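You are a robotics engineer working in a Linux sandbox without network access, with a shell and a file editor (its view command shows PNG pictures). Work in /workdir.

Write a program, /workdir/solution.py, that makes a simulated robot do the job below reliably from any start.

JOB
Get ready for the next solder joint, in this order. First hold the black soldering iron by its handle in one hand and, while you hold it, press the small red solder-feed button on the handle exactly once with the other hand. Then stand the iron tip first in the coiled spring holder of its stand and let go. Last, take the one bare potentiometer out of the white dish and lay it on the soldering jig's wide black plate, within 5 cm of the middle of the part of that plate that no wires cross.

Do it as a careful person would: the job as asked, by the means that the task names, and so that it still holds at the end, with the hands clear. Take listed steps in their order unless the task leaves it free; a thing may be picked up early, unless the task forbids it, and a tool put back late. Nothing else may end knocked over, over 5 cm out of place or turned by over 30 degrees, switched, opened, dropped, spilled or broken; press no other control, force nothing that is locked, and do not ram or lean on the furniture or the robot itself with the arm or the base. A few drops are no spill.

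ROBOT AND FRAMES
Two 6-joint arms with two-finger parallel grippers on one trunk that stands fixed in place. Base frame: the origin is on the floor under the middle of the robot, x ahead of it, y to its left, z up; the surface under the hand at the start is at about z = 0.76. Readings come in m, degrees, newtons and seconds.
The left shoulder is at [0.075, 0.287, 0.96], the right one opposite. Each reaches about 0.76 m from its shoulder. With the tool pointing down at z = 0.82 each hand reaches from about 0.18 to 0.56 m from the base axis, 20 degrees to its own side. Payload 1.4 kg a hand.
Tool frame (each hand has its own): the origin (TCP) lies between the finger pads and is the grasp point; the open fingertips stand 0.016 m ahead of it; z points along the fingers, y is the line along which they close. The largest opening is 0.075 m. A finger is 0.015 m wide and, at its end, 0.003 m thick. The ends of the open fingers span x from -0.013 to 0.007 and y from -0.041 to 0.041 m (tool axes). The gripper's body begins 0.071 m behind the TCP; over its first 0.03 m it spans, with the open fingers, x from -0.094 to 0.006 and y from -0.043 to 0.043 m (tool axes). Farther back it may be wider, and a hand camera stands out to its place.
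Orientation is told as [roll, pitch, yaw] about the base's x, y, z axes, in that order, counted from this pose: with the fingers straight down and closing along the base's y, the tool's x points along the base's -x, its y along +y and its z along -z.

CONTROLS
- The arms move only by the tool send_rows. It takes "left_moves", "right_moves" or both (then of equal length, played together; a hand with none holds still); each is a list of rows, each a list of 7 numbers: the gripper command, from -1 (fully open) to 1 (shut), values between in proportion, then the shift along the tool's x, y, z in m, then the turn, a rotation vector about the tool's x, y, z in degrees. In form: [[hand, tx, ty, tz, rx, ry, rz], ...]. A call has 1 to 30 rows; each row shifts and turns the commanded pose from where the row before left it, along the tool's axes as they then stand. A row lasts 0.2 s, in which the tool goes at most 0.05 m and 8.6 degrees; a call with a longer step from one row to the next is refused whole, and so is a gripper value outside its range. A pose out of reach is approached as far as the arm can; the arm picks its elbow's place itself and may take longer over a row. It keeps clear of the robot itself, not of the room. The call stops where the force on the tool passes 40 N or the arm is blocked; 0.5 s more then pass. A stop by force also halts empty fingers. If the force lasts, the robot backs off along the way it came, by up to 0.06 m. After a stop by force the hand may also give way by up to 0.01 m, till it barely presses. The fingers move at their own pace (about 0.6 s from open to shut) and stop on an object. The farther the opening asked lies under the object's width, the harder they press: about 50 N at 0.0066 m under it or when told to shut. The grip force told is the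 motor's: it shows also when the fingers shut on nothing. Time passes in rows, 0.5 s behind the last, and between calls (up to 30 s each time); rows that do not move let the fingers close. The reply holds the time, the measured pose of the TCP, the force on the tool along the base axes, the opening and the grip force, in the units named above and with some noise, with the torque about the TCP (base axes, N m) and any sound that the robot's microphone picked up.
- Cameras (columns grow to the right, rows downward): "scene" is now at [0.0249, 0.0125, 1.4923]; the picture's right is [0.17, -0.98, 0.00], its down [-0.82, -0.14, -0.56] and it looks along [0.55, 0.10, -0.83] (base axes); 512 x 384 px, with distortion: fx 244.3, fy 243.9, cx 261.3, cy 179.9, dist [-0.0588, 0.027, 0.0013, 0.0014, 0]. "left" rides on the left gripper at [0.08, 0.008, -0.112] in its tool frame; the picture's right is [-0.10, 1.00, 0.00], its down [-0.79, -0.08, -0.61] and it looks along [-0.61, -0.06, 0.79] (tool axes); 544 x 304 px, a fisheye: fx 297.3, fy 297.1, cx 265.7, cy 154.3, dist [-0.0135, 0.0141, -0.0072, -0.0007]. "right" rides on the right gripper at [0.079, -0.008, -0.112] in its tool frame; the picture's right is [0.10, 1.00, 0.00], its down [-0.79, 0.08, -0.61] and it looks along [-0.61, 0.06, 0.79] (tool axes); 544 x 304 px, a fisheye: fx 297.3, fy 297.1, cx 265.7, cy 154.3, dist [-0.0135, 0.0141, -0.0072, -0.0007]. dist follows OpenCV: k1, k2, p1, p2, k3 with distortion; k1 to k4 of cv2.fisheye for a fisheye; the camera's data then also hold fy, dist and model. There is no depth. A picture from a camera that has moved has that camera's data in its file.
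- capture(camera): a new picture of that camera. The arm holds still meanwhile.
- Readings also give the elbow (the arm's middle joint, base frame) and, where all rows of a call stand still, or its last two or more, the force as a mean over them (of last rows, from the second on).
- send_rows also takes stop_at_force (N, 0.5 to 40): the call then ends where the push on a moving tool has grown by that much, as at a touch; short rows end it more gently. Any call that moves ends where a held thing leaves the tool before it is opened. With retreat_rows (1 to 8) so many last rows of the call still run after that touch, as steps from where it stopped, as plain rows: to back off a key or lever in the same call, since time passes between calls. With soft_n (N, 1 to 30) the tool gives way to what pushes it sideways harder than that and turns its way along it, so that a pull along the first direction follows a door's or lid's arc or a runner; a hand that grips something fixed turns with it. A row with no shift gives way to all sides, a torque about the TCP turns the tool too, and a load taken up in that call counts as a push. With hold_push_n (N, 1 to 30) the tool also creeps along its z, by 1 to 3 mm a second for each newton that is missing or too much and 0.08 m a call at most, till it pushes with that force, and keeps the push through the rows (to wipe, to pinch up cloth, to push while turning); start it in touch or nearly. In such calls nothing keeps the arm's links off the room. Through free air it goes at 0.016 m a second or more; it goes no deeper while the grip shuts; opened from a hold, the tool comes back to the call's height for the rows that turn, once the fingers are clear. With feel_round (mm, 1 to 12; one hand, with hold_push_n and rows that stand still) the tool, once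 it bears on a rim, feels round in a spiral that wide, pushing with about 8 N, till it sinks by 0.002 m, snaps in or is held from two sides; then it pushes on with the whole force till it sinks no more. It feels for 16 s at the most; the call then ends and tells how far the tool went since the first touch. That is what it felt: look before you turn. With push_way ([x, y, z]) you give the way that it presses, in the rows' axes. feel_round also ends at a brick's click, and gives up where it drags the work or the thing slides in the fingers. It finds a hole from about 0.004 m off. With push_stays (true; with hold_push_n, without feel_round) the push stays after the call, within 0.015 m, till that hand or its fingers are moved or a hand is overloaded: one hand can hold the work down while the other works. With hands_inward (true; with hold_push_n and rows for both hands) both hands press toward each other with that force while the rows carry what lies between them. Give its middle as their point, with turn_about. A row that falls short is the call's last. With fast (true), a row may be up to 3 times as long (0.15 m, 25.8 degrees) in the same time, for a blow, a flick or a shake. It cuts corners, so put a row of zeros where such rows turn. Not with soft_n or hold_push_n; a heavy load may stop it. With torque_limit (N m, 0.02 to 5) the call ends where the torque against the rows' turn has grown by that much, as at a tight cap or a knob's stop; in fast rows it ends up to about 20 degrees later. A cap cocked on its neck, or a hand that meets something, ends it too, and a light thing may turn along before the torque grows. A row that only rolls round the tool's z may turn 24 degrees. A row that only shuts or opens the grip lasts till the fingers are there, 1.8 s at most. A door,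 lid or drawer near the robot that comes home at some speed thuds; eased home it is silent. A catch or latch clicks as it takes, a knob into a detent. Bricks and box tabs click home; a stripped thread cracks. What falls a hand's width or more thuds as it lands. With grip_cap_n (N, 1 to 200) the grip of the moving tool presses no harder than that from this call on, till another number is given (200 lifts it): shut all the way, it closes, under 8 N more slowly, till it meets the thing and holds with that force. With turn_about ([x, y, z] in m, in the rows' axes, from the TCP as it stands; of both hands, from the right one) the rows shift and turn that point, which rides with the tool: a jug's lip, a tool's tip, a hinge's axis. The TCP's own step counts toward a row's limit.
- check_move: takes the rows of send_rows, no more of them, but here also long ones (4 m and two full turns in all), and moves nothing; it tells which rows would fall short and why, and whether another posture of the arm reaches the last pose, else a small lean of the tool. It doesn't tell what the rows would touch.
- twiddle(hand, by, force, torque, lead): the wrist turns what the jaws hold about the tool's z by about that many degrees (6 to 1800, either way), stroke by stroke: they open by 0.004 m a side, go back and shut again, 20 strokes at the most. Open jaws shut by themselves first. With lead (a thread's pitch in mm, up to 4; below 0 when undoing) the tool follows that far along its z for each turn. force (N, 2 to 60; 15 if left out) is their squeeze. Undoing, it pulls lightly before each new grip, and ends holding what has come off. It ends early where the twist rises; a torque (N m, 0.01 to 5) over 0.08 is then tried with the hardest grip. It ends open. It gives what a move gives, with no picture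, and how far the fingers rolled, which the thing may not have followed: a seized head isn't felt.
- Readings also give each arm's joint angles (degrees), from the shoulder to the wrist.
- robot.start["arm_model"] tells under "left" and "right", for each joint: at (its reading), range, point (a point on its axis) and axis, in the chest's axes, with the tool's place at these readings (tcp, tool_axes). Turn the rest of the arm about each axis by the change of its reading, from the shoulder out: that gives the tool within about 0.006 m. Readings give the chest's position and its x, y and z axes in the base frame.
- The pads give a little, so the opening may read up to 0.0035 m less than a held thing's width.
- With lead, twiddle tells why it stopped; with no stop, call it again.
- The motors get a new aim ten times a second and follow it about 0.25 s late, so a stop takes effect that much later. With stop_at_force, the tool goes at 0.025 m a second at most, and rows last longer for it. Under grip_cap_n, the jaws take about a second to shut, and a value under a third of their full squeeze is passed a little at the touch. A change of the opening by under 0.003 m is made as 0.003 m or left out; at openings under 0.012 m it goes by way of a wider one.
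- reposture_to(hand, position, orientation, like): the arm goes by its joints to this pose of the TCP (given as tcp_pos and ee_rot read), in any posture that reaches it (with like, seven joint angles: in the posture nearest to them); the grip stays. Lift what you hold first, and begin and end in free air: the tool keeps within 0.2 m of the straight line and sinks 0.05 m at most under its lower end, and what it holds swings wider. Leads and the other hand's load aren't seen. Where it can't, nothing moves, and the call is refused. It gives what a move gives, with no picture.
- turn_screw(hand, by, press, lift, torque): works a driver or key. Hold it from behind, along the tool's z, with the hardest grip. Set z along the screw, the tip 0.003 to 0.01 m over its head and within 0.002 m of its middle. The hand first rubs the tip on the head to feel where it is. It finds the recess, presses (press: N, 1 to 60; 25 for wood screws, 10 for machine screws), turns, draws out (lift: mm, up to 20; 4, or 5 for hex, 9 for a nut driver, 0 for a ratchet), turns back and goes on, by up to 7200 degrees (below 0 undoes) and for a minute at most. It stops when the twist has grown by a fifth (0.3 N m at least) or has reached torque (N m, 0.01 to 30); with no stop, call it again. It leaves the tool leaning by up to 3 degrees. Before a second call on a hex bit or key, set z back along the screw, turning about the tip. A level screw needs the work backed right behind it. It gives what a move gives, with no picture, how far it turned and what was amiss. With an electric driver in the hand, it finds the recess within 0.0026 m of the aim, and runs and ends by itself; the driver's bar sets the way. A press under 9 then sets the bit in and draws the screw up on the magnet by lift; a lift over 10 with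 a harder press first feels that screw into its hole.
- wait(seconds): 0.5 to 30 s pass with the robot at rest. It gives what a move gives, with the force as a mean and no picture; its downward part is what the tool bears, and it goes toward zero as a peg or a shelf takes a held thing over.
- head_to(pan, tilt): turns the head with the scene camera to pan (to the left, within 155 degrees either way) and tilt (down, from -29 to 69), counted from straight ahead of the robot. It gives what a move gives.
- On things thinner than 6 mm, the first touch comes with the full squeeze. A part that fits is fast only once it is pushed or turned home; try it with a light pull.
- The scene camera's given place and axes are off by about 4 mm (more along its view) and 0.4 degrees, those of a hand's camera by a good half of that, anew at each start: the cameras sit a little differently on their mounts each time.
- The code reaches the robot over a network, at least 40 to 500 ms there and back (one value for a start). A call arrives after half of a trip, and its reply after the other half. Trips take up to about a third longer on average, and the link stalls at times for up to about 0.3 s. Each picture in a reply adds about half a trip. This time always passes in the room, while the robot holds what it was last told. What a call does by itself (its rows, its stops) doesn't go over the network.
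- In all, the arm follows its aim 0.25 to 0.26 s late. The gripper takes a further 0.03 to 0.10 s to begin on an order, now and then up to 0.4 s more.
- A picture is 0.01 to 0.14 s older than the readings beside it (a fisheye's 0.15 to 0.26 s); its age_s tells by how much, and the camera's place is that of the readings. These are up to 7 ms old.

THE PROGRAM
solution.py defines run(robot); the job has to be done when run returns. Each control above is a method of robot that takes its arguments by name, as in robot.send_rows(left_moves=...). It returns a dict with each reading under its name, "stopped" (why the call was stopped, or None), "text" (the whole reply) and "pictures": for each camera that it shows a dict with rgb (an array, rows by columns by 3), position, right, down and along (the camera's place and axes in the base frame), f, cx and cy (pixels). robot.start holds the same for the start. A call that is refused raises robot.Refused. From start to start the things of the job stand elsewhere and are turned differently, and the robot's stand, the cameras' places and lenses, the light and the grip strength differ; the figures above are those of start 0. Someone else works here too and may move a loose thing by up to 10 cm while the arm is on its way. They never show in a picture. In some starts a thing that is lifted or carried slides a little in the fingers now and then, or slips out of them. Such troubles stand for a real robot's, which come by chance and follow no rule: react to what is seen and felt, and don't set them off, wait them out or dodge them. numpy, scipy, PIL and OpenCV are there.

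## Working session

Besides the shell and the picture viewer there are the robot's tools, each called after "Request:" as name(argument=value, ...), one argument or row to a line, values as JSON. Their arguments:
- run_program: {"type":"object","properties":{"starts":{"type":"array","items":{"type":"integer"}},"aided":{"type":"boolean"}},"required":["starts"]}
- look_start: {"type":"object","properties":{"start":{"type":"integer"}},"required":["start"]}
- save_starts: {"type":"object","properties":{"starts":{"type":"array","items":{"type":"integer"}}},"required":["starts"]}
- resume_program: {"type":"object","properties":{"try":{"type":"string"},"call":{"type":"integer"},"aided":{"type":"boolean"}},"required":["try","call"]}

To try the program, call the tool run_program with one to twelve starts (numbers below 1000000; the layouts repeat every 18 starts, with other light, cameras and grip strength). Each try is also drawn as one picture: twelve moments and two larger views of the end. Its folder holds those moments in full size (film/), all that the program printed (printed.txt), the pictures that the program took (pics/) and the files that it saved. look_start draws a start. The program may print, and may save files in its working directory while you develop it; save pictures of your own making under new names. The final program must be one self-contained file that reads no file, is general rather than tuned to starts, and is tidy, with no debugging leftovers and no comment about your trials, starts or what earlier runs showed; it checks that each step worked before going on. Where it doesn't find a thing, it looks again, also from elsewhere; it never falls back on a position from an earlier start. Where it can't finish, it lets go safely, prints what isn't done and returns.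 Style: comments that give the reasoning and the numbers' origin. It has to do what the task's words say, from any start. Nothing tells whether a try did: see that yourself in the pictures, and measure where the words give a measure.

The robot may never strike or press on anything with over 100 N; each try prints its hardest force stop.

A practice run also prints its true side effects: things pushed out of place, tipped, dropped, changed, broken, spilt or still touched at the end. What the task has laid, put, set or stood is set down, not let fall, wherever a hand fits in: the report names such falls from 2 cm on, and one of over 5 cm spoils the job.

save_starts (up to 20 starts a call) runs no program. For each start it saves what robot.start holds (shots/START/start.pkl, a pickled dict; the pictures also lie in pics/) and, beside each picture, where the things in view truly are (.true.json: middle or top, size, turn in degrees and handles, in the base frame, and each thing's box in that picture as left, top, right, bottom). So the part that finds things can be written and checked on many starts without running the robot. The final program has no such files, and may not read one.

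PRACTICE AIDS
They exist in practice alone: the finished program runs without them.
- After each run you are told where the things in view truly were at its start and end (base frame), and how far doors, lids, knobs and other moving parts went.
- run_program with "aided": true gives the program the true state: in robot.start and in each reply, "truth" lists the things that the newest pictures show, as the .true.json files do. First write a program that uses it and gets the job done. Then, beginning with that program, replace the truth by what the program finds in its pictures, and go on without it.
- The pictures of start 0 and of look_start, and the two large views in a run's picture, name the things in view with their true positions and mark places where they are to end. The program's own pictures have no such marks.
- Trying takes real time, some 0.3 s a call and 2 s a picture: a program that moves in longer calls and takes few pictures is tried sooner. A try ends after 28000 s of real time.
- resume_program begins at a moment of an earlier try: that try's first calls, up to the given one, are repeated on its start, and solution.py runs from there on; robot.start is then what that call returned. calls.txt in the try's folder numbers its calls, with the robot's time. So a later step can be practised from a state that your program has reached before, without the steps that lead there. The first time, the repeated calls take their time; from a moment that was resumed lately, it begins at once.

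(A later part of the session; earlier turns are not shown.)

```bash
cd /workdir && cat tmp/lab.py; cat build.sh; cat tmp/devtail.py
```

```text
# ---- press lab
class Lab(IronJob):
    def _stroke(self, button, axes):
        rig, presser, holder = self.rig, self.rig.left, self.hand
        rel=(button-holder.tcp)@holder.axes
        def trav(): return ([round(t['now']*1000,1) for t in rig.reading.get('truth',[]) if t['name']=='solder feed button'] or [-1])[0]
        rig.robot.capture(camera='right')
        log('joints',presser.joints,holder.joints)
        NEAR=np.array([-0.003,-0.004,0.004])
        def oriented(dip,roll):
            a=turned(axes[:,0],dip*(1 if (turned(axes[:,0],1)@axes)[2,2]<axes[2,2] else -1))@axes
            return turned(a[:,2],roll)@a
        K=[('K2',NEAR,7,0),('K1',NEAR,0,0),('K0',FLANK,0,0),('K3',NEAR,7,7),('K4',NEAR,7,-7)]
        for rep in range(2):
          for k,(name,point,dip,roll) in enumerate(K):
            rows=1 if (k+rep)%2==0 else 3
            c0=rig.clicks; a=oriented(dip,roll)
            touch=holder.tcp+holder.axes@rel+0.005*UP-a@point,a
            if rep or k:
                base=holder.tcp,holder.axes
                rig.follow({holder:[holder.nodded(n) for n in (3,3,1,-0.7)]})
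                touch=holder.tcp+holder.axes@rel+0.005*UP-a@point,a
            rig.place(presser,*presser.tipped(touch,-0.02)); self.check_hold()
            top=presser.tcp[2]; drop=top-touch[0][2]
            rig.tip(presser,drop,12); h=[presser.tcp[2]]; tr=[trav()]
            while len(h)<22 and rig.clicks==c0 and (len(h)<3 or h[-3]-h[-1]>0.00075):
                rig.tip(presser,0.0015,2); drop+=0.0015; h.append(presser.tcp[2]); tr.append(trav())
            c1=rig.clicks; r0=holder.tcp; l0=presser.tcp
            rig.tip(presser,0.024,rows); c2=rig.clicks; t=trav(); r1=holder.tcp; l1=presser.tcp
            if rep==0: rig.robot.capture(camera='right')
            rig.tip(presser,-drop-0.03,4); c3=rig.clicks
            log('S',name,'rows',rows,'clicks',c1-c0,c2-c1,c3-c2,'travel',t,'right',((r1-r0)*1000).round(1),'left',((l1-l0)*1000).round(1),'h',((np.array(h)-touch[0][2])*1000).round(1).tolist(),tr,'xz',round(a[2,0],2))
        self.presses=1
IronJob=Lab
class PotJob:
    NAME='x'
    def __init__(s,rig): pass
    def attempt(s): pass
def _dbg(rig,tag):
    T={t['name']:t for t in reversed(rig.reading.get('truth',[]))}
    log(tag,{n:T[n].get('centre',T[n].get('top')) for n in ('soldering iron','spring holder','tip sponge','iron stand') if n in T})
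#!/bin/sh
cd /workdir; cat src/[a-z]_*.py > job.py; cat job.py tmp/devtail.py > solution.py


# ---- development logging
import pickle, traceback
np.set_printoptions(precision=4,suppress=True,linewidth=200)
class Spy:
    def __init__(s,robot): s._r=robot; s.start=robot.start; s.Refused=robot.Refused; s.last=robot.start; s.log=[]; s.truth=None; s.n=0; s.out=open('dev.txt','w'); s.npic=0
    def __getattr__(s,name):
        def call(**kw):
            r=getattr(s._r,name)(**kw); s.n+=1
            if name=='capture':
                c=kw['camera']; s.truth=r.get('truth')
                s.log.append(dict(cam=c,pic=r['pictures'][c],read={k:v for k,v in s.last.items() if k not in('pictures','arm_model','truth','text')},truth=s.truth,call=s.n,tag=''))
            else:
                s.last=r
                x=[l for l in r['text'].split('\n') if 'heard' in l]
                if x or r['stopped']: s.say('  *',r['stopped'] or '',x)
            return r
        return call
    def say(s,*a):
        _print(f'[c{s.n} p{len(s.log)-1} t{s.last["clock"]}]',*[f'{v:.4g}' if isinstance(v,float) else v for v in a],file=s.out,flush=True)
        if s.log and not s.log[-1]['tag']: s.log[-1]['tag']=str(a[0])
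_print=print; _run=run
def run(robot):
    global log, print
    spy=Spy(robot); log=spy.say
    def print(*a): _print(*a); spy.say(*a)
    def debug(rig,tag,*a):
        if tag in('opened','backed') and spy.truth:
            T={t['name']:t for t in reversed(rig.reading.get('truth',[]))}
            spy.say(tag,{n:T[n].get('centre',T[n].get('top')) for n in ('soldering iron','spring holder','tip sponge','iron stand') if n in T})
        if tag=='short' and spy.truth: spy.capture(camera='scene'); tag='measure'
        T={t['name']:t for t in reversed(spy.truth or [])}
        if 'soldering iron' in T and 'solder feed button' in T and 'spring holder' in T and tag=='measure':
            i,u=T['soldering iron'],T['solder feed button']; n=-unit(u['axis']); B=np.array(u['centre'])-0.011*n; t=B-np.array(i['handles'][0]); t=unit(t-n*(t@n))
            M=np.array(T['spring holder']['top'])+[0.002,0.001,0.065]; tip=B+0.114*t
            spy.say('   true ',((B+t*(M[2]-B[2])/t[2])-M)*1000,np.degrees(flat(t/t[2])),tip[2]-M[2])
    Rig.debug=debug
    try: _run(spy); spy.say('END')
    except Exception: spy.say(traceback.format_exc()); _print('CRASH')
    finally: pickle.dump(spy.log,open('log.pkl','wb'))
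```

```bash
cd /workdir && cat src/c_motion.py; sed -n 296,322p src/d_job.py
```

```text
# ------------------------------------------------------------------------------ motion

class Arm:
    """One arm: its latest readings and its kinematics. A pose is (TCP, tool axes)."""

    JOINTS = [0, 1, 3, 4, 5, 6]    # the third of the seven readings is a dummy

    def __init__(self, rig, side):
        self.rig, self.side = rig, side
        self.grip = -1.0
        model = rig.reading["arm_model"][side]
        chest = np.array(rig.reading["chest position"])
        self.zero, self.limits, points, directions = (
            np.array(model[key], float)[self.JOINTS] for key in ("at", "range", "point", "axis"))
        self.points, self.directions = points + chest, unit(directions)
        self.rest = (np.array(model["tcp"]) + chest,
                     Rotation.from_matrix(np.array(model["tool_axes"]).T).as_matrix())

    def _read(self, name):
        return np.array(self.rig.reading[f"{self.side}_{name}"], float)

    @property
    def tcp(self):
        return self._read("tcp_pos")

    @property
    def axes(self):
        turn = Rotation.from_euler("xyz", self._read("ee_rot"), degrees=True)
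        return turn.as_matrix() @ np.diag([-1.0, 1.0, -1.0])

    @property
    def gap(self):
        return float(self._read("finger_gap"))

    @property
    def joints(self):
        return self._read("joint angles")[self.JOINTS]

    def set_opening(self, gap):
        """The opening that the following rows ask for; 0 shuts the fingers."""
        self.grip = 1 - 2 * gap / FULL_OPENING

    def _chain(self, joints):
        turn, shift, points, directions = np.eye(3), np.zeros(3), [], []
        for point, direction, angle in zip(self.points, self.directions, joints - self.zero):
            points.append(turn @ point + shift)
            directions.append(turn @ direction)
            own = turned(direction, angle)
            turn, shift = turn @ own, shift + turn @ (point - own @ point)
        return turn @ self.rest[0] + shift, turn @ self.rest[1], np.array(points), np.array(directions)

    def pose_at(self, joints):
        return self._chain(joints)[:2]

    def tipped(self, pose, drop):
        """The pose after the wrist's pitch joint alone has lowered the TCP by `drop`."""
        _, _, points, directions = self._chain(self.joints)
        tcp, axes = pose
        lever, hinge = (axes @ (v @ self.axes) for v in (self.tcp - points[3], directions[3]))
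        turn = turned(hinge, np.degrees(-drop / np.cross(hinge, lever)[2]))
        return tcp - lever + turn @ lever, turn @ axes

    def nodded(self, degrees):
        """The pose after the wrist's middle joint alone has turned so far."""
        _, _, points, directions = self._chain(self.joints)
        turn = turned(directions[4], degrees)
        return points[4] + turn @ (self.tcp - points[4]), turn @ self.axes

    def solve(self, pose):
        """Elbow-up joint angles for a pose (damped least squares), or None."""
        joints = np.array([10.0, 30.0, 90.0, 30.0, 90.0, 0.0])
        for _ in range(40):
            tcp, axes, points, directions = self._chain(joints)
            # A radian of turn weighs as 0.2 m, the hand's length.
            error = np.r_[pose[0] - tcp, 0.2 * cv2.Rodrigues(pose[1] @ axes.T)[0].ravel()]
            if np.linalg.norm(error) < 3e-4:
                return joints
            slope = np.r_[np.cross(directions, tcp - points).T, 0.2 * directions.T]
            step = np.linalg.solve(slope.T @ slope + 1e-4 * np.eye(6), slope.T @ error)
            step *= min(1.0, 0.4 / abs(step).max())
            joints = np.clip(joints + np.degrees(step), *(self.limits + [2, -2]).T)
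        return None

    def strain(self, *poses):
        """0 for poses that are held at ease, more near a joint's end, infinite out of reach.

        With the elbow bent by under 60 degrees the arm hunts about its aim by up to 0.01 m.
        """
        worst = 0.0
        for pose in poses:
            joints = self.solve(pose)
            if joints is None:
                return np.inf
            spare = abs(joints[:, None] - self.limits).min()
            worst = max(worst, max(65 - joints[2], 0) / 10 + max(12 - spare, 0) / 5)
        return worst


def easiest(options, strain):
    """The option with the least sum of its own cost and its strain; options are (cost, option)."""
    best, least = None, np.inf
    for cost, option in sorted(options, key=lambda pair: pair[0]):
        if cost >= least:
            break
        total = cost + strain(option)
        if total < least:
            best, least = option, total
    if best is None:
        raise Trouble("that place is out of reach")
    return best


class Rig:
    """The robot: moves, pictures and what it hears."""

    # Swung out to the sides and high, the arms leave the head a free view of the bench.
    PARKED = np.array([-45.0, 0.0, 100.0, 75.0, 90.0, 0.0])

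    def __init__(self, robot):
        self.robot, self.reading = robot, robot.start
        self.left, self.right = Arm(self, "left"), Arm(self, "right")
        self.head = np.array(robot.start["pictures"]["scene"]["position"])
        self.clicks = 0

    def _note(self, reply):
        self.reading = reply
        self.clicks += sum(line.count("click") for line in reply["text"].splitlines()
                           if "heard" in line)
        return reply["stopped"]

    def wait(self, seconds=0.5):
        self._note(self.robot.wait(seconds=seconds))

    def head_to(self, pan, tilt):
        if abs(np.array(self.reading["head pan, tilt"]) - [pan, tilt]).max() > 1:
            self._note(self.robot.head_to(pan=pan, tilt=tilt))

    def follow(self, paths, **options):
        """Play a list of poses for each arm, a row a pose. Returns why it stopped, or None.

        Rows are steps from the commanded pose. Counting them from the measured pose makes up
        for the arm's standing off its command.
        """
        moves = {}
        for arm, path in paths.items():
            path = [(arm.tcp, arm.axes), *path]
            moves[f"{arm.side}_moves"] = [
                [float(v) for v in (arm.grip, *a[1].T @ (b[0] - a[0]), *turn_between(a[1], b[1]))]
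                for a, b in zip(path, path[1:])]
        for first in range(0, len(path) - 1, 30):
            part = {name: rows[first:first + 30] for name, rows in moves.items()}
            stopped = self._note(self.robot.send_rows(**part, **options))
            if stopped:
                return stopped
        return None

    def tip(self, arm, drop, rows):
        """Lower the hand by its wrist's pitch joint alone, or raise it if `drop` is below 0."""
        pose = arm.tcp, arm.axes
        return self.follow({arm: [arm.tipped(pose, drop * (k + 1) / rows) for k in range(rows)]})

    def _travel(self, ways, step, **options):
        """Follow each arm's way, a function from 0..1 to poses, in rows of at most `step`."""
        rows = 1
        for way in ways.values():
            marks = [way(s) for s in np.linspace(0, 1, 21)]
            for a, b in zip(marks, marks[1:]):
                # 7 degrees a row stay under the limit of 8.6.
                need = max(np.linalg.norm(b[0] - a[0]) / step,
                           np.linalg.norm(turn_between(a[1], b[1])) / 7)
                rows = max(rows, int(np.ceil(20 * need)))
        return self.follow({arm: [way((k + 1) / rows) for k in range(rows)]
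                            for arm, way in ways.items()}, **options)

    def glide(self, arm, tcp, axes=None, step=0.025, **options):
        """Go straight to a pose. Returns why it stopped, or None."""
        here, now = arm.tcp, arm.axes
        turn = turn_between(now, now if axes is None else axes)
        return self._travel({arm: lambda s: (
            here + s * (tcp - here), now @ Rotation.from_rotvec(s * turn, degrees=True).as_matrix())},
            step, **options)

    def move(self, arm, tcp, axes=None, step=0.025):
        """Glide through what should be free air."""
        stopped = self.glide(arm, tcp, axes, step)
        if stopped:
            raise Trouble(f"the {arm.side} hand was stopped: {stopped}")

    def place(self, arm, tcp, axes=None):
        """Move, and once more if friction has left the hand over 2 mm off.

        The soft wrist overshoots quick steps by 0.005 and more, so these are slow.
        """
        axes = arm.axes if axes is None else axes
        self.move(arm, tcp, axes, 0.008)
        if np.linalg.norm(arm.tcp - tcp) > 0.002:
            self.move(arm, tcp, axes, 0.004)

    def swing(self, goals):
        """Take arms far, joint by joint, never dipping below the lower end of the way."""
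        def way_of(arm, goal):
            start, end = arm.joints, goal if isinstance(goal, np.ndarray) else arm.solve(goal)
            if end is None:
                raise Trouble(f"the {arm.side} hand can't reach that place")
            lowest = min(arm.tcp[2], arm.pose_at(end)[0][2])

            def way(s):
                tcp, axes = arm.pose_at(start + s * (end - start))
                return np.maximum(tcp, [-9, -9, lowest]), axes
            return way
        stopped = self._travel({arm: way_of(arm, goal) for arm, goal in goals.items()}, 0.035)
        if stopped:
            raise Trouble(f"the arms were stopped: {stopped}")

    def rise(self, arm, z):
        """Straight up to this height. Friction eats up to 0.02 of a move that turns back."""
        for _ in range(2):
            if arm.tcp[2] < z - 0.005:
                self.move(arm, flat(arm.tcp) + UP * z)

    def park(self, *arms):
        away = [arm for arm in arms if abs(arm.joints - self.PARKED).max() > 10]
        for arm in away:
            self.rise(arm, 0.89)    # the fingertips then clear the coil and the tape roll
        if away:
            self.swing({arm: self.PARKED for arm in away})

    def touch_down(self, arm, expected):
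        """Lower the hand till it rests lightly on something, with the TCP near this height.

        Joint friction drowns a light touch in the force reading, but not in the height: two
        steps of 0.0022 lower a free hand by 0.002 and more, a resting one by under 0.001.
        The arm is so soft that these steps press with about 2 N.
        """
        highest = expected + 0.012    # the hand truly hangs up to 0.01 under its reading
        if arm.tcp[2] > highest + 0.008:
            self.move(arm, flat(arm.tcp) + UP * (highest + 0.005), step=0.003)
        heights = [arm.tcp[2]]
        while heights[-1] > expected - 0.009:
            self.move(arm, arm.tcp - 0.0022 * UP)
            heights.append(arm.tcp[2])
            # Until the hand is under way, the steps may only be taking up the joints' friction.
            steps = 2 if heights[-1] < min(highest, heights[0] - 0.003) else 8
            if len(heights) > steps and heights[-1 - steps] - heights[-1] < 0.0014:
                break
        log("creep", np.round((np.array(heights) - expected) * 1000, 1))
        if heights[-1] > highest:
            raise Trouble(f"the {arm.side} hand met something on its way down")

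    def fingers(self, arm, gap, **options):
        """Open or shut on the spot; a single still row lasts till the fingers are there."""
        arm.set_opening(gap)
        self.follow({arm: [(arm.tcp, arm.axes)]}, **options)

    def look(self, arm=None):
        """A picture of the head or of a hand."""
        if arm is None:
            return Picture(self.robot.capture(camera="scene")["pictures"]["scene"])
        # A hand's picture is older than its pose and is far off it while the arm still creeps.
        # So it is only trusted when the one before shows the same.
        before = None
        for _ in range(8):
            picture = Picture(self.robot.capture(camera=arm.side)["pictures"][arm.side])
            picture.hide_hand(arm.tcp, arm.axes, arm.gap)
            if before is not None and np.median(np.hypot(*flow(before, picture).T)) < 2.0:
                break
            before = picture
            self.wait()
        return picture
        rig, presser = self.rig, self.rig.left
        heard = rig.clicks
        touch = button + 0.005 * UP - axes @ FLANK, axes    # the button is seen by its side
        rig.place(presser, *presser.tipped(touch, -0.02))
        self.check_hold()
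        top = presser.tcp[2]
        drop = top - touch[0][2]
        rig.tip(presser, drop, 16)
        # The soft wrist has to be told 0.011 past the touch for the click and 0.016 for a full
        # press, and the touch may come 0.01 late. 0.04 in all press with no more than 7 N.
        further = 3
        for _ in range(27):
            further -= rig.clicks > heard
            rig.tip(presser, 0.0015, 3)
            drop += 0.0015
            log("step", round(drop * 1000, 1), round((top - presser.tcp[2]) * 1000, 1), rig.clicks - heard, [t["now"] for t in rig.reading.get("truth", []) if t["name"] == "solder feed button"])
            if not further:
                break
        rig.tip(presser, -drop - 0.005, 5)
        self.presses = rig.clicks - heard
        log("clicks", self.presses)
        if not self.presses:
            raise Trouble("the button didn't click")

    def _withdraw_left(self):
        left = self.rig.left
        if abs(left.joints - self.rig.PARKED).max() > 10:
```

```bash
cd /workdir && ./v 36 'click|creep|stroke|press at' | cut -c1-260 | head -150
```

```text
== /workdir/runs/036_start54
[c25 p5 t34.3] creep [19.  16.7 14.3 12.1  9.5  7.4  4.8  3.8  0.9 -1.1 -1.4 -1.8]
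[c56 p12 t76.1] creep [19.8 17.3 14.6 11.8  9.8  7.8  5.5  3.5  1.4 -1.4 -1.7 -1.9]
[c62 p14 t83.4] press at [ 0.3798 -0.2478  0.91  ] 80 0
[c100 p26 t139.7]   *  ['heard: click']
[c104 p26 t146.3] clicks 1
[c170 p51 t258.2] creep [10.3  9.2  8.5  7.1  5.8  2.4  1.7  1.1]
[c195 p54 t292.5] creep [20.4 20.1 18.3 18.1 16.6 15.5 13.7  9.9  8.1  6.1  3.8  1.4  0.7 -1.9 -2.1 -2.3]
== /workdir/runs/036_start55
[c25 p5 t25.2] creep [19.5 17.9 14.8 12.8 10.6  8.   6.3  3.6  1.7  1.6  1.6]
[c31 p7 t30.3] press at [ 0.35   -0.3157  0.91  ] 80 0
[c72 p19 t78.0]   *  ['heard: click']
[c76 p19 t83.5] clicks 1
[c143 p44 t172.7] creep [12.5 12.  10.2  7.4  5.5  4.3  1.9  0.5  0.3  0.3]
[c161 p47 t193.2] creep [20.6 17.2 15.  13.4 10.   8.5  6.6  5.4  5.3]
== /workdir/runs/036_start56
[c26 p5 t27.6] creep [21.5 18.8 17.4 14.8 12.3 10.1  7.3  5.4  3.   1.6  1.4  1.3]
[c32 p7 t32.5] press at [ 0.35   -0.3524  0.91  ] 70 0.2413
[c60 p15 t68.6]   *  ['heard: click']
[c64 p15 t74.1] clicks 1
[c195 p69 t230.0] creep [12.7 11.3 10.2  7.7  5.6  3.7  1.5  1.4  1.2]
[c216 p72 t253.2] creep [20.  18.1 16.1 13.9 11.7  9.7  7.5  5.3  3.3  1.6  1.5  1.3]
== /workdir/runs/036_start57
[c26 p6 t23.4] creep [19.6 17.3 14.5 12.1 10.   8.   5.9  3.4  1.4  0.9  0.4]
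[c32 p8 t28.1] press at [ 0.3664 -0.3176  0.91  ] 80 0
[c82 p16 t87.0] clicks 0
[c82 p16 t87.0] While pressing the iron's button and standing it in its coil: the button didn't click.
[c85 p16 t96.7] press at [ 0.3664 -0.3176  0.91  ] 80 0
[c115 p24 t131.7]   *  ['heard: click']
[c119 p24 t136.7] clicks 1
[c196 p55 t223.9] creep [9.  8.3 8.3 6.1 3.7 3.3 2.6]
[c221 p58 t247.8] creep [21.2 21.2 20.9 20.3 17.9 15.6 14.  11.7  9.   6.   4.8  2.4  1.3 -0.9 -1.  -1.3]
== /workdir/runs/036_start58
[c24 p5 t28.7] creep [18.1 17.2 13.6 11.2  8.8  6.8  3.9  1.5 -0.1  0.  -0.1]
[c30 p7 t35.1] press at [ 0.4383 -0.2785  0.91  ] 80 0
[c81 p27 t93.2]   *  ['heard: click']
[c85 p27 t99.3] clicks 1
[c161 p55 t204.2] creep [16.  15.2 14.9 11.6  8.3  6.7  5.   2.5  1.1 -2.4 -2.9 -3. ]
[c183 p58 t230.8] creep [20.7 19.5 17.1 14.9 11.6 10.5  8.7  5.6  2.7  2.6  0.3  0.2  0.3]
== /workdir/runs/036_start59
[c26 p6 t29.1] creep [19.6 17.8 15.  13.1 10.4  8.6  5.7  4.3  1.5  1.2  1.1]
[c32 p8 t34.9] press at [ 0.454  -0.2983  0.91  ] 70 0
[c66 p16 t81.0]   *  ['heard: click']
[c70 p16 t86.8] clicks 1
[c143 p45 t186.3] creep [14.1 11.6 10.7  9.9  6.2  5.5  4.9]
[c165 p48 t212.2] creep [19.9 19.2 16.5 13.3 11.6  8.9  6.9  4.2  1.5 -0.3 -2.1 -2.3 -2.7]
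== /workdir/runs/036_start60
[c25 p5 t34.2] creep [18.8 16.6 14.5 11.9  9.4  7.1  4.9  2.4  1.   0.9  0.8]
[c31 p7 t41.9] press at [ 0.35   -0.3209  0.91  ] 80 0
[c63 p15 t93.9]   *  ['heard: click, click']
[c67 p15 t100.5] clicks 2
[c141 p43 t222.5] creep [5.9 4.9 4.5 4.  3.7 3.5 3.8 3.5 3.3 2.9 2.7]
[c161 p46 t250.5] creep [20.3 18.5 15.5 13.2 10.3  7.8  6.3  4.2  2.2  2.   2.6]
[c166 p47 t260.1] Not done: one press of the feed button; it clicked 2 times.
== /workdir/runs/036_start61
[c23 p5 t26.6] creep [18.9 16.8 14.3 13.  10.6  7.8  5.1  3.4  3.1  2.9]
[c29 p7 t32.3] press at [ 0.4359 -0.2304  0.91  ] 80 0
[c79 p23 t89.9]   *  ['heard: click']
[c83 p23 t95.6] clicks 1
[c152 p51 t188.6] creep [9.8 8.  6.7 6.4 6. ]
[c177 p54 t216.7] creep [22.2 20.7 20.3 18.8 16.3 14.6 12.8 10.5  7.4  5.8  3.6  0.9 -0.9 -3.6 -4.8 -4.8]
== /workdir/runs/036_start62
[c26 p5 t29.3] creep [19.9 17.2 14.7 12.3 10.1  8.4  5.5  3.3  0.8 -1.1 -1.2 -1.3]
[c32 p7 t35.0] press at [ 0.3717 -0.342   0.91  ] 70 0.04168
[c71 p19 t84.3]   *  ['heard: click']
[c75 p19 t90.1] clicks 1
[c146 p46 t189.1] creep [6.2 6.1 6.  5.7 5.7 2.9 1.8 1.5 1.4]
[c166 p49 t213.0] creep [20.5 18.9 16.3 14.5 11.5  9.8  7.2  4.9  2.8  2.5  2.3]
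== /workdir/runs/036_start63
[c35 p9 t33.3] creep [23.5 21.  18.  17.2 14.2 11.7  9.8  7.6  4.9  2.1  0.9 -1.4 -1.8 -2.2]
[c71 p18 t68.0] creep [24.2 22.1 19.8 17.5 15.3 12.9 10.5  8.9  5.9  3.6  1.9 -1.5 -2.  -2.2]
[c77 p20 t73.5] press at [ 0.3774 -0.3004  0.91  ] 80 0
[c130 p40 t127.5]   *  ['heard: click']
[c134 p40 t133.0] clicks 1
[c225 p77 t239.4] creep [11.3 10.9  9.8  7.6  5.2  3.5  1.1  0.8  0.6]
[c249 p80 t264.5] creep [22.3 21.9 20.3 17.7 17.1 15.4 13.6 12.2  9.9  6.4  3.9  1.9  0.6 -0.3 -0.1]
== /workdir/runs/036_start64
[c23 p5 t23.5] creep [15.4 13.9 11.8  8.5  6.6  4.3  2.3  0.7  0.4 -0.2]
[c29 p7 t28.4] press at [ 0.35   -0.2979  0.91  ] 80 0
[c75 p23 t74.7]   *  ['heard: click']
[c79 p23 t80.0] clicks 1
[c146 p49 t164.4] creep [12.1 10.5  8.3  7.5  5.6  3.2  0.6  0.4  0.3]
[c166 p52 t185.5] creep [18.7 15.1 13.5 11.6  8.9  8.2  5.   3.1  1.   0.8  0.6]
== /workdir/runs/036_start65
[c26 p5 t31.9] creep [19.7 17.5 15.6 13.1 10.9  8.9  6.6  4.4  1.8  0.  -0.2 -0.2]
[c32 p7 t38.6] press at [ 0.35   -0.2098  0.91  ] 80 0
[c62 p15 t82.2]   *  ['heard: click']
[c66 p15 t88.3] clicks 1
[c142 p45 t196.9] creep [14.9 14.4 12.   9.4  6.2  3.5  2.   1.6  1.3]
[c165 p48 t225.5] creep [19.6 18.9 18.5 17.6 14.8 12.8 10.1  7.   6.3  4.6  1.8 -0.5 -1.7 -1.8]
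```

```bash
cd /workdir && ./v 36 'step|click' | cut -c1-100 | awk '/^==/{printf "\n%s: ",$2; next} /step/{printf "%s/%s/%s ",$5,$6,$7; next} /clicks/{printf "| "}' ; echo; ./v 35 | cut -c1-200 | head -120
```

```text
/workdir/runs/036_start54: 23.3/21.4/0 24.8/22.5/0 26.3/22.7/0 27.8/22.8/0 29.3/23/0 30.8/23.2/0 32.3/23.6/0 33.8/23.6/0 35.3/24.5/1 36.8/24.8/1 38.3/25.5/1 39.8/25.2/1 | 
/workdir/runs/036_start55: 22.9/19.8/0 24.4/21.3/0 25.9/23.9/0 27.4/25/0 28.9/25.4/0 30.4/25.7/0 31.9/25.7/0 33.4/25.9/0 34.9/26.3/0 36.4/26.5/0 37.9/26.5/0 39.4/26.7/1 40.9/26.9/1 42.4/27.1/1 43.9/27.3/1 | 
/workdir/runs/036_start56: 23/19.7/0 24.5/21.6/0 26/21.4/0 27.5/21.8/0 29/21.6/0 30.5/22/0 32/23.1/1 33.5/23.3/1 35/23.6/1 36.5/23.1/1 | 
/workdir/runs/036_start57: 19.6/18.9/0 21.1/20.4/0 22.6/20.2/0 24.1/20.5/0 25.6/20.6/0 27.1/20.9/0 28.6/20.8/0 30.1/20.9/0 31.6/21.5/0 33.1/22/0 34.6/22.1/0 36.1/22/0 37.6/21.9/0 39.1/22.2/0 40.6/22.3/0 42.1/22.5/0 43.6/22.7/0 45.1/22.8/0 46.6/22.9/0 48.1/23.1/0 49.6/23.2/0 51.1/23.3/0 52.6/23.3/0 54.1/23.4/0 55.6/23.2/0 57.1/23.1/0 58.6/23.2/0 | 22.4/19.4/0 23.9/20.9/0 25.4/22.5/0 26.9/22.9/0 28.4/22.9/0 29.9/23.1/0 31.4/23.8/0 32.9/24.2/1 34.4/24/1 35.9/24.7/1 37.4/24.8/1 | 
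/workdir/runs/036_start58: 23.3/20.6/0 24.8/21.6/0 26.3/22.7/0 27.8/23.7/0 29.3/23.7/0 30.8/23.6/0 32.3/24.5/1 33.8/24.5/1 35.3/24.6/1 36.8/25.3/1 | 
/workdir/runs/036_start59: 22.2/19.9/0 23.7/19.9/0 25.2/20.7/0 26.7/21.4/0 28.2/23.1/0 29.7/23.9/0 31.2/23.7/0 32.7/23.7/0 34.2/24/0 35.7/24/0 37.2/24/0 38.7/24.4/1 40.2/25.5/1 41.7/25.1/1 43.2/25.7/1 | 
/workdir/runs/036_start60: 21.7/18.7/0 23.2/22.3/0 24.7/23.6/0 26.2/23.5/0 27.7/23.4/0 29.2/23.9/0 30.7/24.9/0 32.2/24.5/0 33.7/24.1/0 35.2/24.5/2 36.7/25.4/2 38.2/25.7/2 39.7/25.7/2 | 
/workdir/runs/036_start61: 25.3/22.6/0 26.8/24.8/0 28.3/26.2/0 29.8/28.1/0 31.3/28.5/0 32.8/28.5/0 34.3/28.9/0 35.8/28.8/0 37.3/29.2/0 38.8/29.4/0 40.3/29.8/0 41.8/30/0 43.3/30.3/1 44.8/30.4/1 46.3/30.6/1 47.8/30.9/1 | 
/workdir/runs/036_start62: 22.1/21.8/0 23.6/23/0 25.1/23.4/0 26.6/23.5/0 28.1/23.9/0 29.6/24.3/0 31.1/24.3/0 32.6/24.3/0 34.1/24.4/0 35.6/25.2/1 37.1/25.2/1 38.6/25.6/1 40.1/25.6/1 | 
/workdir/runs/036_start63: 20.9/16.8/0 22.4/18.9/0 23.9/19.2/0 25.4/19.2/0 26.9/19.6/0 28.4/19.3/0 29.9/19.6/0 31.4/19.5/0 32.9/19.8/0 34.4/20.1/0 35.9/21/1 37.4/20.8/1 38.9/21/1 40.4/21.6/1 | 
/workdir/runs/036_start64: 21.6/16.7/0 23.1/18.3/0 24.6/19.9/0 26.1/21.7/0 27.6/21.7/0 29.1/22.1/0 30.6/22.7/0 32.1/23.1/1 33.6/23.2/1 35.1/23.3/1 36.6/23.6/1 | 
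/workdir/runs/036_start65: 22.2/18.2/0 23.7/20.5/0 25.2/23/0 26.7/24.1/0 28.2/24/0 29.7/24.2/0 31.2/24.2/0 32.7/24.5/0 34.2/25.5/1 35.7/25.7/1 37.2/25.7/1 38.7/25.8/1 | 
== /workdir/runs/035_start5
 8.0 travel -0.0 [-0.0]  L [-1.   1.5 -7. ] R [-0.1  0.   0. ] qL [ 0.   0.1 -0.1  1.9  0.  -0.1] qR [0. 0. 0. 0. 0. 0.]
down 9.5 travel -0.0 [-0.0]  L [-0.9  2.1 -8.8] R [-0.1  0.   0. ] qL [ 0.   0.1 -0.1  2.3  0.  -0.1] qR [ 0.  -0.1  0.   0.   0.   0. ]
down 11.0 travel -0.0 [-0.0]  L [ -1.    2.7 -10.7] R [-0.2  0.   0.1] qL [ 0.   0.1 -0.1  2.8 -0.1 -0.1] qR [ 0.  -0.1  0.   0.   0.   0. ]
down 12.5 travel -0.0 [-0.0]  L [ -1.2   2.9 -12.4] R [-0.2  0.   0.1] qL [ 0.   0.1 -0.2  3.5  0.  -0.1] qR [ 0.  -0.1  0.   0.   0.   0. ]
down 14.0 travel -0.0 [-0.0]  L [ -1.4   3.8 -13.8] R [-0.2  0.   0.1] qL [ 0.   0.1 -0.3  4.2 -0.1 -0.1] qR [ 0.  -0.1  0.   0.   0.   0. ]
down 15.5 travel -0.0 [-0.0]  L [ -1.2   3.9 -14. ] R [-0.2  0.   0.1] qL [-0.1  0.1 -0.3  4.1 -0.1 -0.1] qR [ 0.  -0.1  0.   0.   0.   0. ]
down 17.0 travel -0.0 [-0.0]  L [ -1.5   4.7 -16. ] R [-0.3  0.   0.1] qL [-0.1  0.1 -0.3  4.7 -0.1 -0.1] qR [ 0.  -0.1  0.   0.   0.   0. ]
down 18.5 travel 0.1 [0.1]  L [ -1.2   4.9 -17. ] R [-0.3  0.   0.1] qL [-0.1  0.1 -0.3  5.  -0.1 -0.1] qR [ 0.  -0.1  0.   0.   0.   0. ]
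down 20.0 travel 0.0 [0.0]  L [ -1.2   4.9 -16.9] R [-0.2  0.   0.1] qL [-0.1  0.1 -0.3  5.  -0.1 -0.1] qR [ 0.  -0.1  0.1 -0.1  0.   0. ]
down 21.5 travel 0.1 [0.1]  L [ -1.2   4.8 -16.9] R [-0.2  0.   0.1] qL [-0.1  0.1 -0.7  5.7 -0.1  0. ] qR [ 0.  -0.1  0.1 -0.1  0.   0. ]
down 23.0 travel 0.1 [0.1]  L [ -1.1   4.8 -17.1] R [-0.2  0.   0.1] qL [-0.1  0.1 -0.7  5.7 -0.2 -0.1] qR [ 0.  -0.1  0.1 -0.1  0.   0. ]
down 24.5 travel 0.2 [0.2]  L [ -1.2   4.8 -17.2] R [-0.3  0.   0. ] qL [-0.1  0.1 -0.7  5.8 -0.2  0. ] qR [ 0.  -0.1  0.1 -0.1  0.   0. ]
down 26.0 travel 0.2 [0.2]  L [ -1.2   4.8 -17.2] R [-0.3  0.   0. ] qL [-0.1  0.1 -0.8  5.9 -0.2 -0.1] qR [ 0.  -0.1  0.1 -0.1  0.   0. ]
down 27.5 travel 0.9 [0.9]  L [ -1.3   4.7 -17.7] R [-0.3  0.   0. ] qL [-0.1  0.1 -0.8  6.1 -0.4 -0.1] qR [ 0.  -0.1  0.1 -0.1  0.   0. ]
down 29.0 travel 1.3 [1.3] CLICK L [ -1.5   4.7 -18.1] R [-0.5  0.   0. ] qL [-0.1  0.1 -0.7  6.3 -0.5 -0.2] qR [ 0.  -0.1  0.1 -0.1  0.   0. ]
down 30.5 travel 1.4 [1.4]  L [ -2.3   4.3 -19. ] R [-0.4  0.   0. ] qL [-0.1  0.2 -0.8  6.4 -0.4 -0.3] qR [ 0.  -0.1  0.1 -0.1  0.   0. ]
down 32.0 travel 1.7 [1.7]  L [ -1.6   4.8 -19.1] R [-0.6  0.1 -0.1] qL [-0.1  0.1 -1.   6.9 -0.5 -0.3] qR [ 0.  -0.1  0.1  0.   0.   0. ]
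down 33.5 travel 1.6 [1.6]  L [ -1.7   4.7 -19.1] R [-0.6  0.1 -0.1] qL [-0.1  0.1 -1.   6.9 -0.5 -0.3] qR [ 0.  -0.1  0.2  0.   0.   0.1]
down 35.0 travel 1.8 [1.8]  L [ -1.7   4.9 -19.4] R [-0.7  0.1 -0.2] qL [-0.1  0.1 -1.1  7.3 -0.5 -0.4] qR [ 0.  -0.1  0.2  0.   0.   0.1]
down 36.5 travel 1.7 [1.7]  L [ -1.7   4.8 -19.4] R [-0.7  0.1 -0.2] qL [-0.1  0.1 -1.1  7.3 -0.5 -0.4] qR [ 0.  -0.1  0.2  0.   0.   0.1]
down 38.0 travel 2.0 [2.0]  L [ -2.    4.7 -19.9] R [-0.9  0.1 -0.3] qL [-0.2  0.1 -1.1  7.5 -0.6 -0.3] qR [ 0.  -0.1  0.2  0.   0.   0.1]
down 39.5 travel 2.0 [2.0]  L [ -2.2   4.7 -19.8] R [-0.9  0.  -0.3] qL [-0.1  0.1 -1.1  7.6 -0.6 -0.4] qR [-0.1 -0.1  0.2  0.   0.   0.1]
down 41.0 travel 2.0 [2.0]  L [ -2.2   4.8 -19.9] R [-0.9  0.  -0.4] qL [-0.1  0.1 -1.1  7.7 -0.6 -0.5] qR [ 0.  -0.1  0.2  0.   0.   0.1]
up 39.0 travel 2.0 [2.0]  L [ -2.1   4.8 -19.7] R [-1.   0.  -0.4] qL [-0.2  0.1 -1.2  7.9 -0.7 -0.5] qR [ 0.  -0.1  0.2  0.   0.   0.1]
up 37.0 travel 1.9 [1.9]  L [ -2.2   4.7 -19.5] R [-1.   0.  -0.4] qL [-0.1  0.  -1.3  8.  -0.7 -0.5] qR [ 0.  -0.1  0.2  0.   0.   0.1]
up 35.0 travel 1.9 [1.9]  L [ -2.1   4.8 -19.8] R [-1.   0.  -0.5] qL [-0.2  0.1 -1.3  8.  -0.7 -0.5] qR [ 0.  -0.1  0.2  0.   0.   0.1]
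up 33.0 travel 1.3 [1.3]  L [ -1.9   5.  -19. ] R [-0.8 -0.2 -0.5] qL [-0.2  0.1 -1.2  7.7 -0.6 -0.5] qR [ 0.  -0.1  0.2 -0.1  0.1  0.1]
up 31.0 travel 1.2 [1.2]  L [ -1.8   5.  -19. ] R [-0.8 -0.2 -0.5] qL [-0.2  0.1 -1.2  7.7 -0.6 -0.5] qR [ 0.  -0.1  0.2 -0.1  0.1  0.1]
up 29.0 travel 0.5 [0.5]  L [ -1.5   4.6 -18. ] R [-0.4 -0.2 -0.5] qL [-0.2  0.  -1.1  7.3 -0.6 -0.5] qR [ 0.  -0.1  0.2 -0.2  0.1  0.1]
down 31.0 travel 0.6 [0.6]  L [ -1.5   4.7 -18.4] R [-0.4 -0.2 -0.5] qL [-0.2  0.1 -1.1  7.3 -0.6 -0.5] qR [ 0.  -0.1  0.2 -0.2  0.1  0.1]
down 33.0 travel 0.8 [0.8]  L [ -1.6   4.9 -18.8] R [-0.4 -0.2 -0.5] qL [-0.2  0.1 -1.1  7.4 -0.6 -0.5] qR [ 0.  -0.1  0.2 -0.2  0.1  0.1]
down 35.0 travel 2.0 [2.0] CLICK L [ -2.1   4.9 -19.9] R [-1.  -0.1 -0.5] qL [-0.2  0.1 -1.1  7.7 -0.8 -0.5] qR [ 0.  -0.1  0.2  0.   0.1  0.1]
up 33.0 travel 1.8 [1.8]  L [ -2.    4.8 -19.6] R [-1.  -0.1 -0.5] qL [-0.2  0.1 -1.1  7.7 -0.8 -0.5] qR [ 0.  -0.1  0.2  0.   0.1  0.1]
up 31.0 travel 0.9 [0.9]  L [ -1.5   5.1 -18.7] R [-0.6 -0.2 -0.5] qL [-0.2  0.  -1.1  7.4 -0.7 -0.6] qR [ 0.  -0.1  0.2 -0.1  0.1  0.1]
up 29.0 travel 0.7 [0.7]  L [ -1.5   5.1 -18.4] R [-0.5 -0.2 -0.5] qL [-0.2  0.  -1.1  7.2 -0.7 -0.6] qR [ 0.  -0.1  0.2 -0.2  0.1  0.1]
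up 27.0 travel 0.2 [0.2]  L [ -1.3   4.6 -17.8] R [-0.5 -0.2 -0.5] qL [-0.2  0.  -1.   7.1 -0.7 -0.5] qR [ 0.  -0.1  0.2 -0.1  0.1  0.1]
down 29.0 travel 0.3 [0.3]  L [ -1.3   4.7 -18.1] R [-0.5 -0.2 -0.5] qL [-0.2  0.1 -1.   7.1 -0.7 -0.6] qR [ 0.  -0.1  0.2 -0.1  0.1  0.1]
down 31.0 travel 0.7 [0.7]  L [ -1.2   4.8 -18.8] R [-0.6 -0.2 -0.5] qL [-0.2  0.1 -1.   7.1 -0.8 -0.5] qR [ 0.  -0.1  0.2 -0.1  0.1  0.1]
down 33.0 travel 1.0 [1.0]  L [ -1.6   4.8 -18.4] R [-0.8 -0.2 -0.5] qL [-0.2  0.  -1.   7.2 -0.8 -0.5] qR [ 0.  -0.2  0.2 -0.1  0.1  0.1]
down 35.0 travel 1.9 [1.9] CLICK L [ -1.9   5.1 -20. ] R [-1.1 -0.1 -0.5] qL [-0.2  0.  -1.   7.5 -0.9 -0.5] qR [ 0.  -0.2  0.3  0.   0.1  0.1]
up 33.0 travel 1.6 [1.6]  L [ -1.8   5.1 -19.5] R [-1.1 -0.1 -0.5] qL [-0.2  0.  -1.1  7.6 -0.8 -0.5] qR [ 0.  -0.2  0.3  0.   0.1  0.1]
up 31.0 travel 1.0 [1.0]  L [ -1.5   4.7 -18.7] R [-0.8 -0.2 -0.5] qL [-0.2  0.  -1.2  7.6 -0.8 -0.6] qR [ 0.  -0.2  0.3 -0.1  0.1  0.1]
up 29.0 travel 0.7 [0.7]  L [ -1.4   4.6 -18.4] R [-0.7 -0.2 -0.5] qL [-0.2  0.  -1.1  7.5 -0.8 -0.6] qR [ 0.  -0.2  0.3 -0.1  0.1  0.1]
up 27.0 travel 0.5 [0.5]  L [ -1.1   4.8 -18.3] R [-0.6 -0.2 -0.5] qL [-0.3  0.  -1.1  7.3 -0.9 -0.6] qR [ 0.  -0.2  0.3 -0.1  0.1  0.1]
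up 25.0 travel 0.0 [0.0]  L [ -1.    4.9 -17.5] R [-0.6 -0.2 -0.4] qL [-0.2  0.  -1.   7.  -0.8 -0.6] qR [ 0.  -0.2  0.3 -0.1  0.1  0.1]
down 27.0 travel 0.1 [0.1]  L [ -1.    4.9 -17.7] R [-0.6 -0.2 -0.4] qL [-0.3  0.  -1.   7.1 -0.9 -0.6] qR [ 0.  -0.2  0.3 -0.1  0.1  0.1]
down 29.0 travel 0.2 [0.2]  L [ -1.1   4.9 -17.9] R [-0.6 -0.2 -0.4] qL [-0.3  0.  -1.   7.1 -0.8 -0.6] qR [ 0.  -0.2  0.3 -0.1  0.1  0.1]
down 31.0 travel 0.8 [0.8]  L [ -1.3   5.  -18.5] R [-0.8  0.  -0.3] qL [-0.2  0.  -1.3  7.7 -0.8 -0.5] qR [ 0.  -0.2  0.3 -0.1  0.   0.1]
down 33.0 travel 1.0 [1.0]  L [ -1.1   5.  -18.6] R [-0.8  0.  -0.3] qL [-0.3  0.  -1.3  7.8 -1.  -0.6] qR [ 0.  -0.2  0.3 -0.1  0.   0.1]
down 35.0 travel 1.1 [1.1]  L [ -1.4   5.  -18.7] R [-0.8  0.  -0.3] qL [-0.2  0.  -1.3  8.  -0.9 -0.6] qR [ 0.  -0.2  0.3 -0.1  0.   0.1]
down 37.0 travel 1.7 [1.7] CLICK L [ -1.6   5.  -19.8] R [-1.1  0.1 -0.3] qL [-0.3  0.  -1.4  8.2 -1.  -0.5] qR [ 0.  -0.2  0.3  0.   0.   0.1]
```

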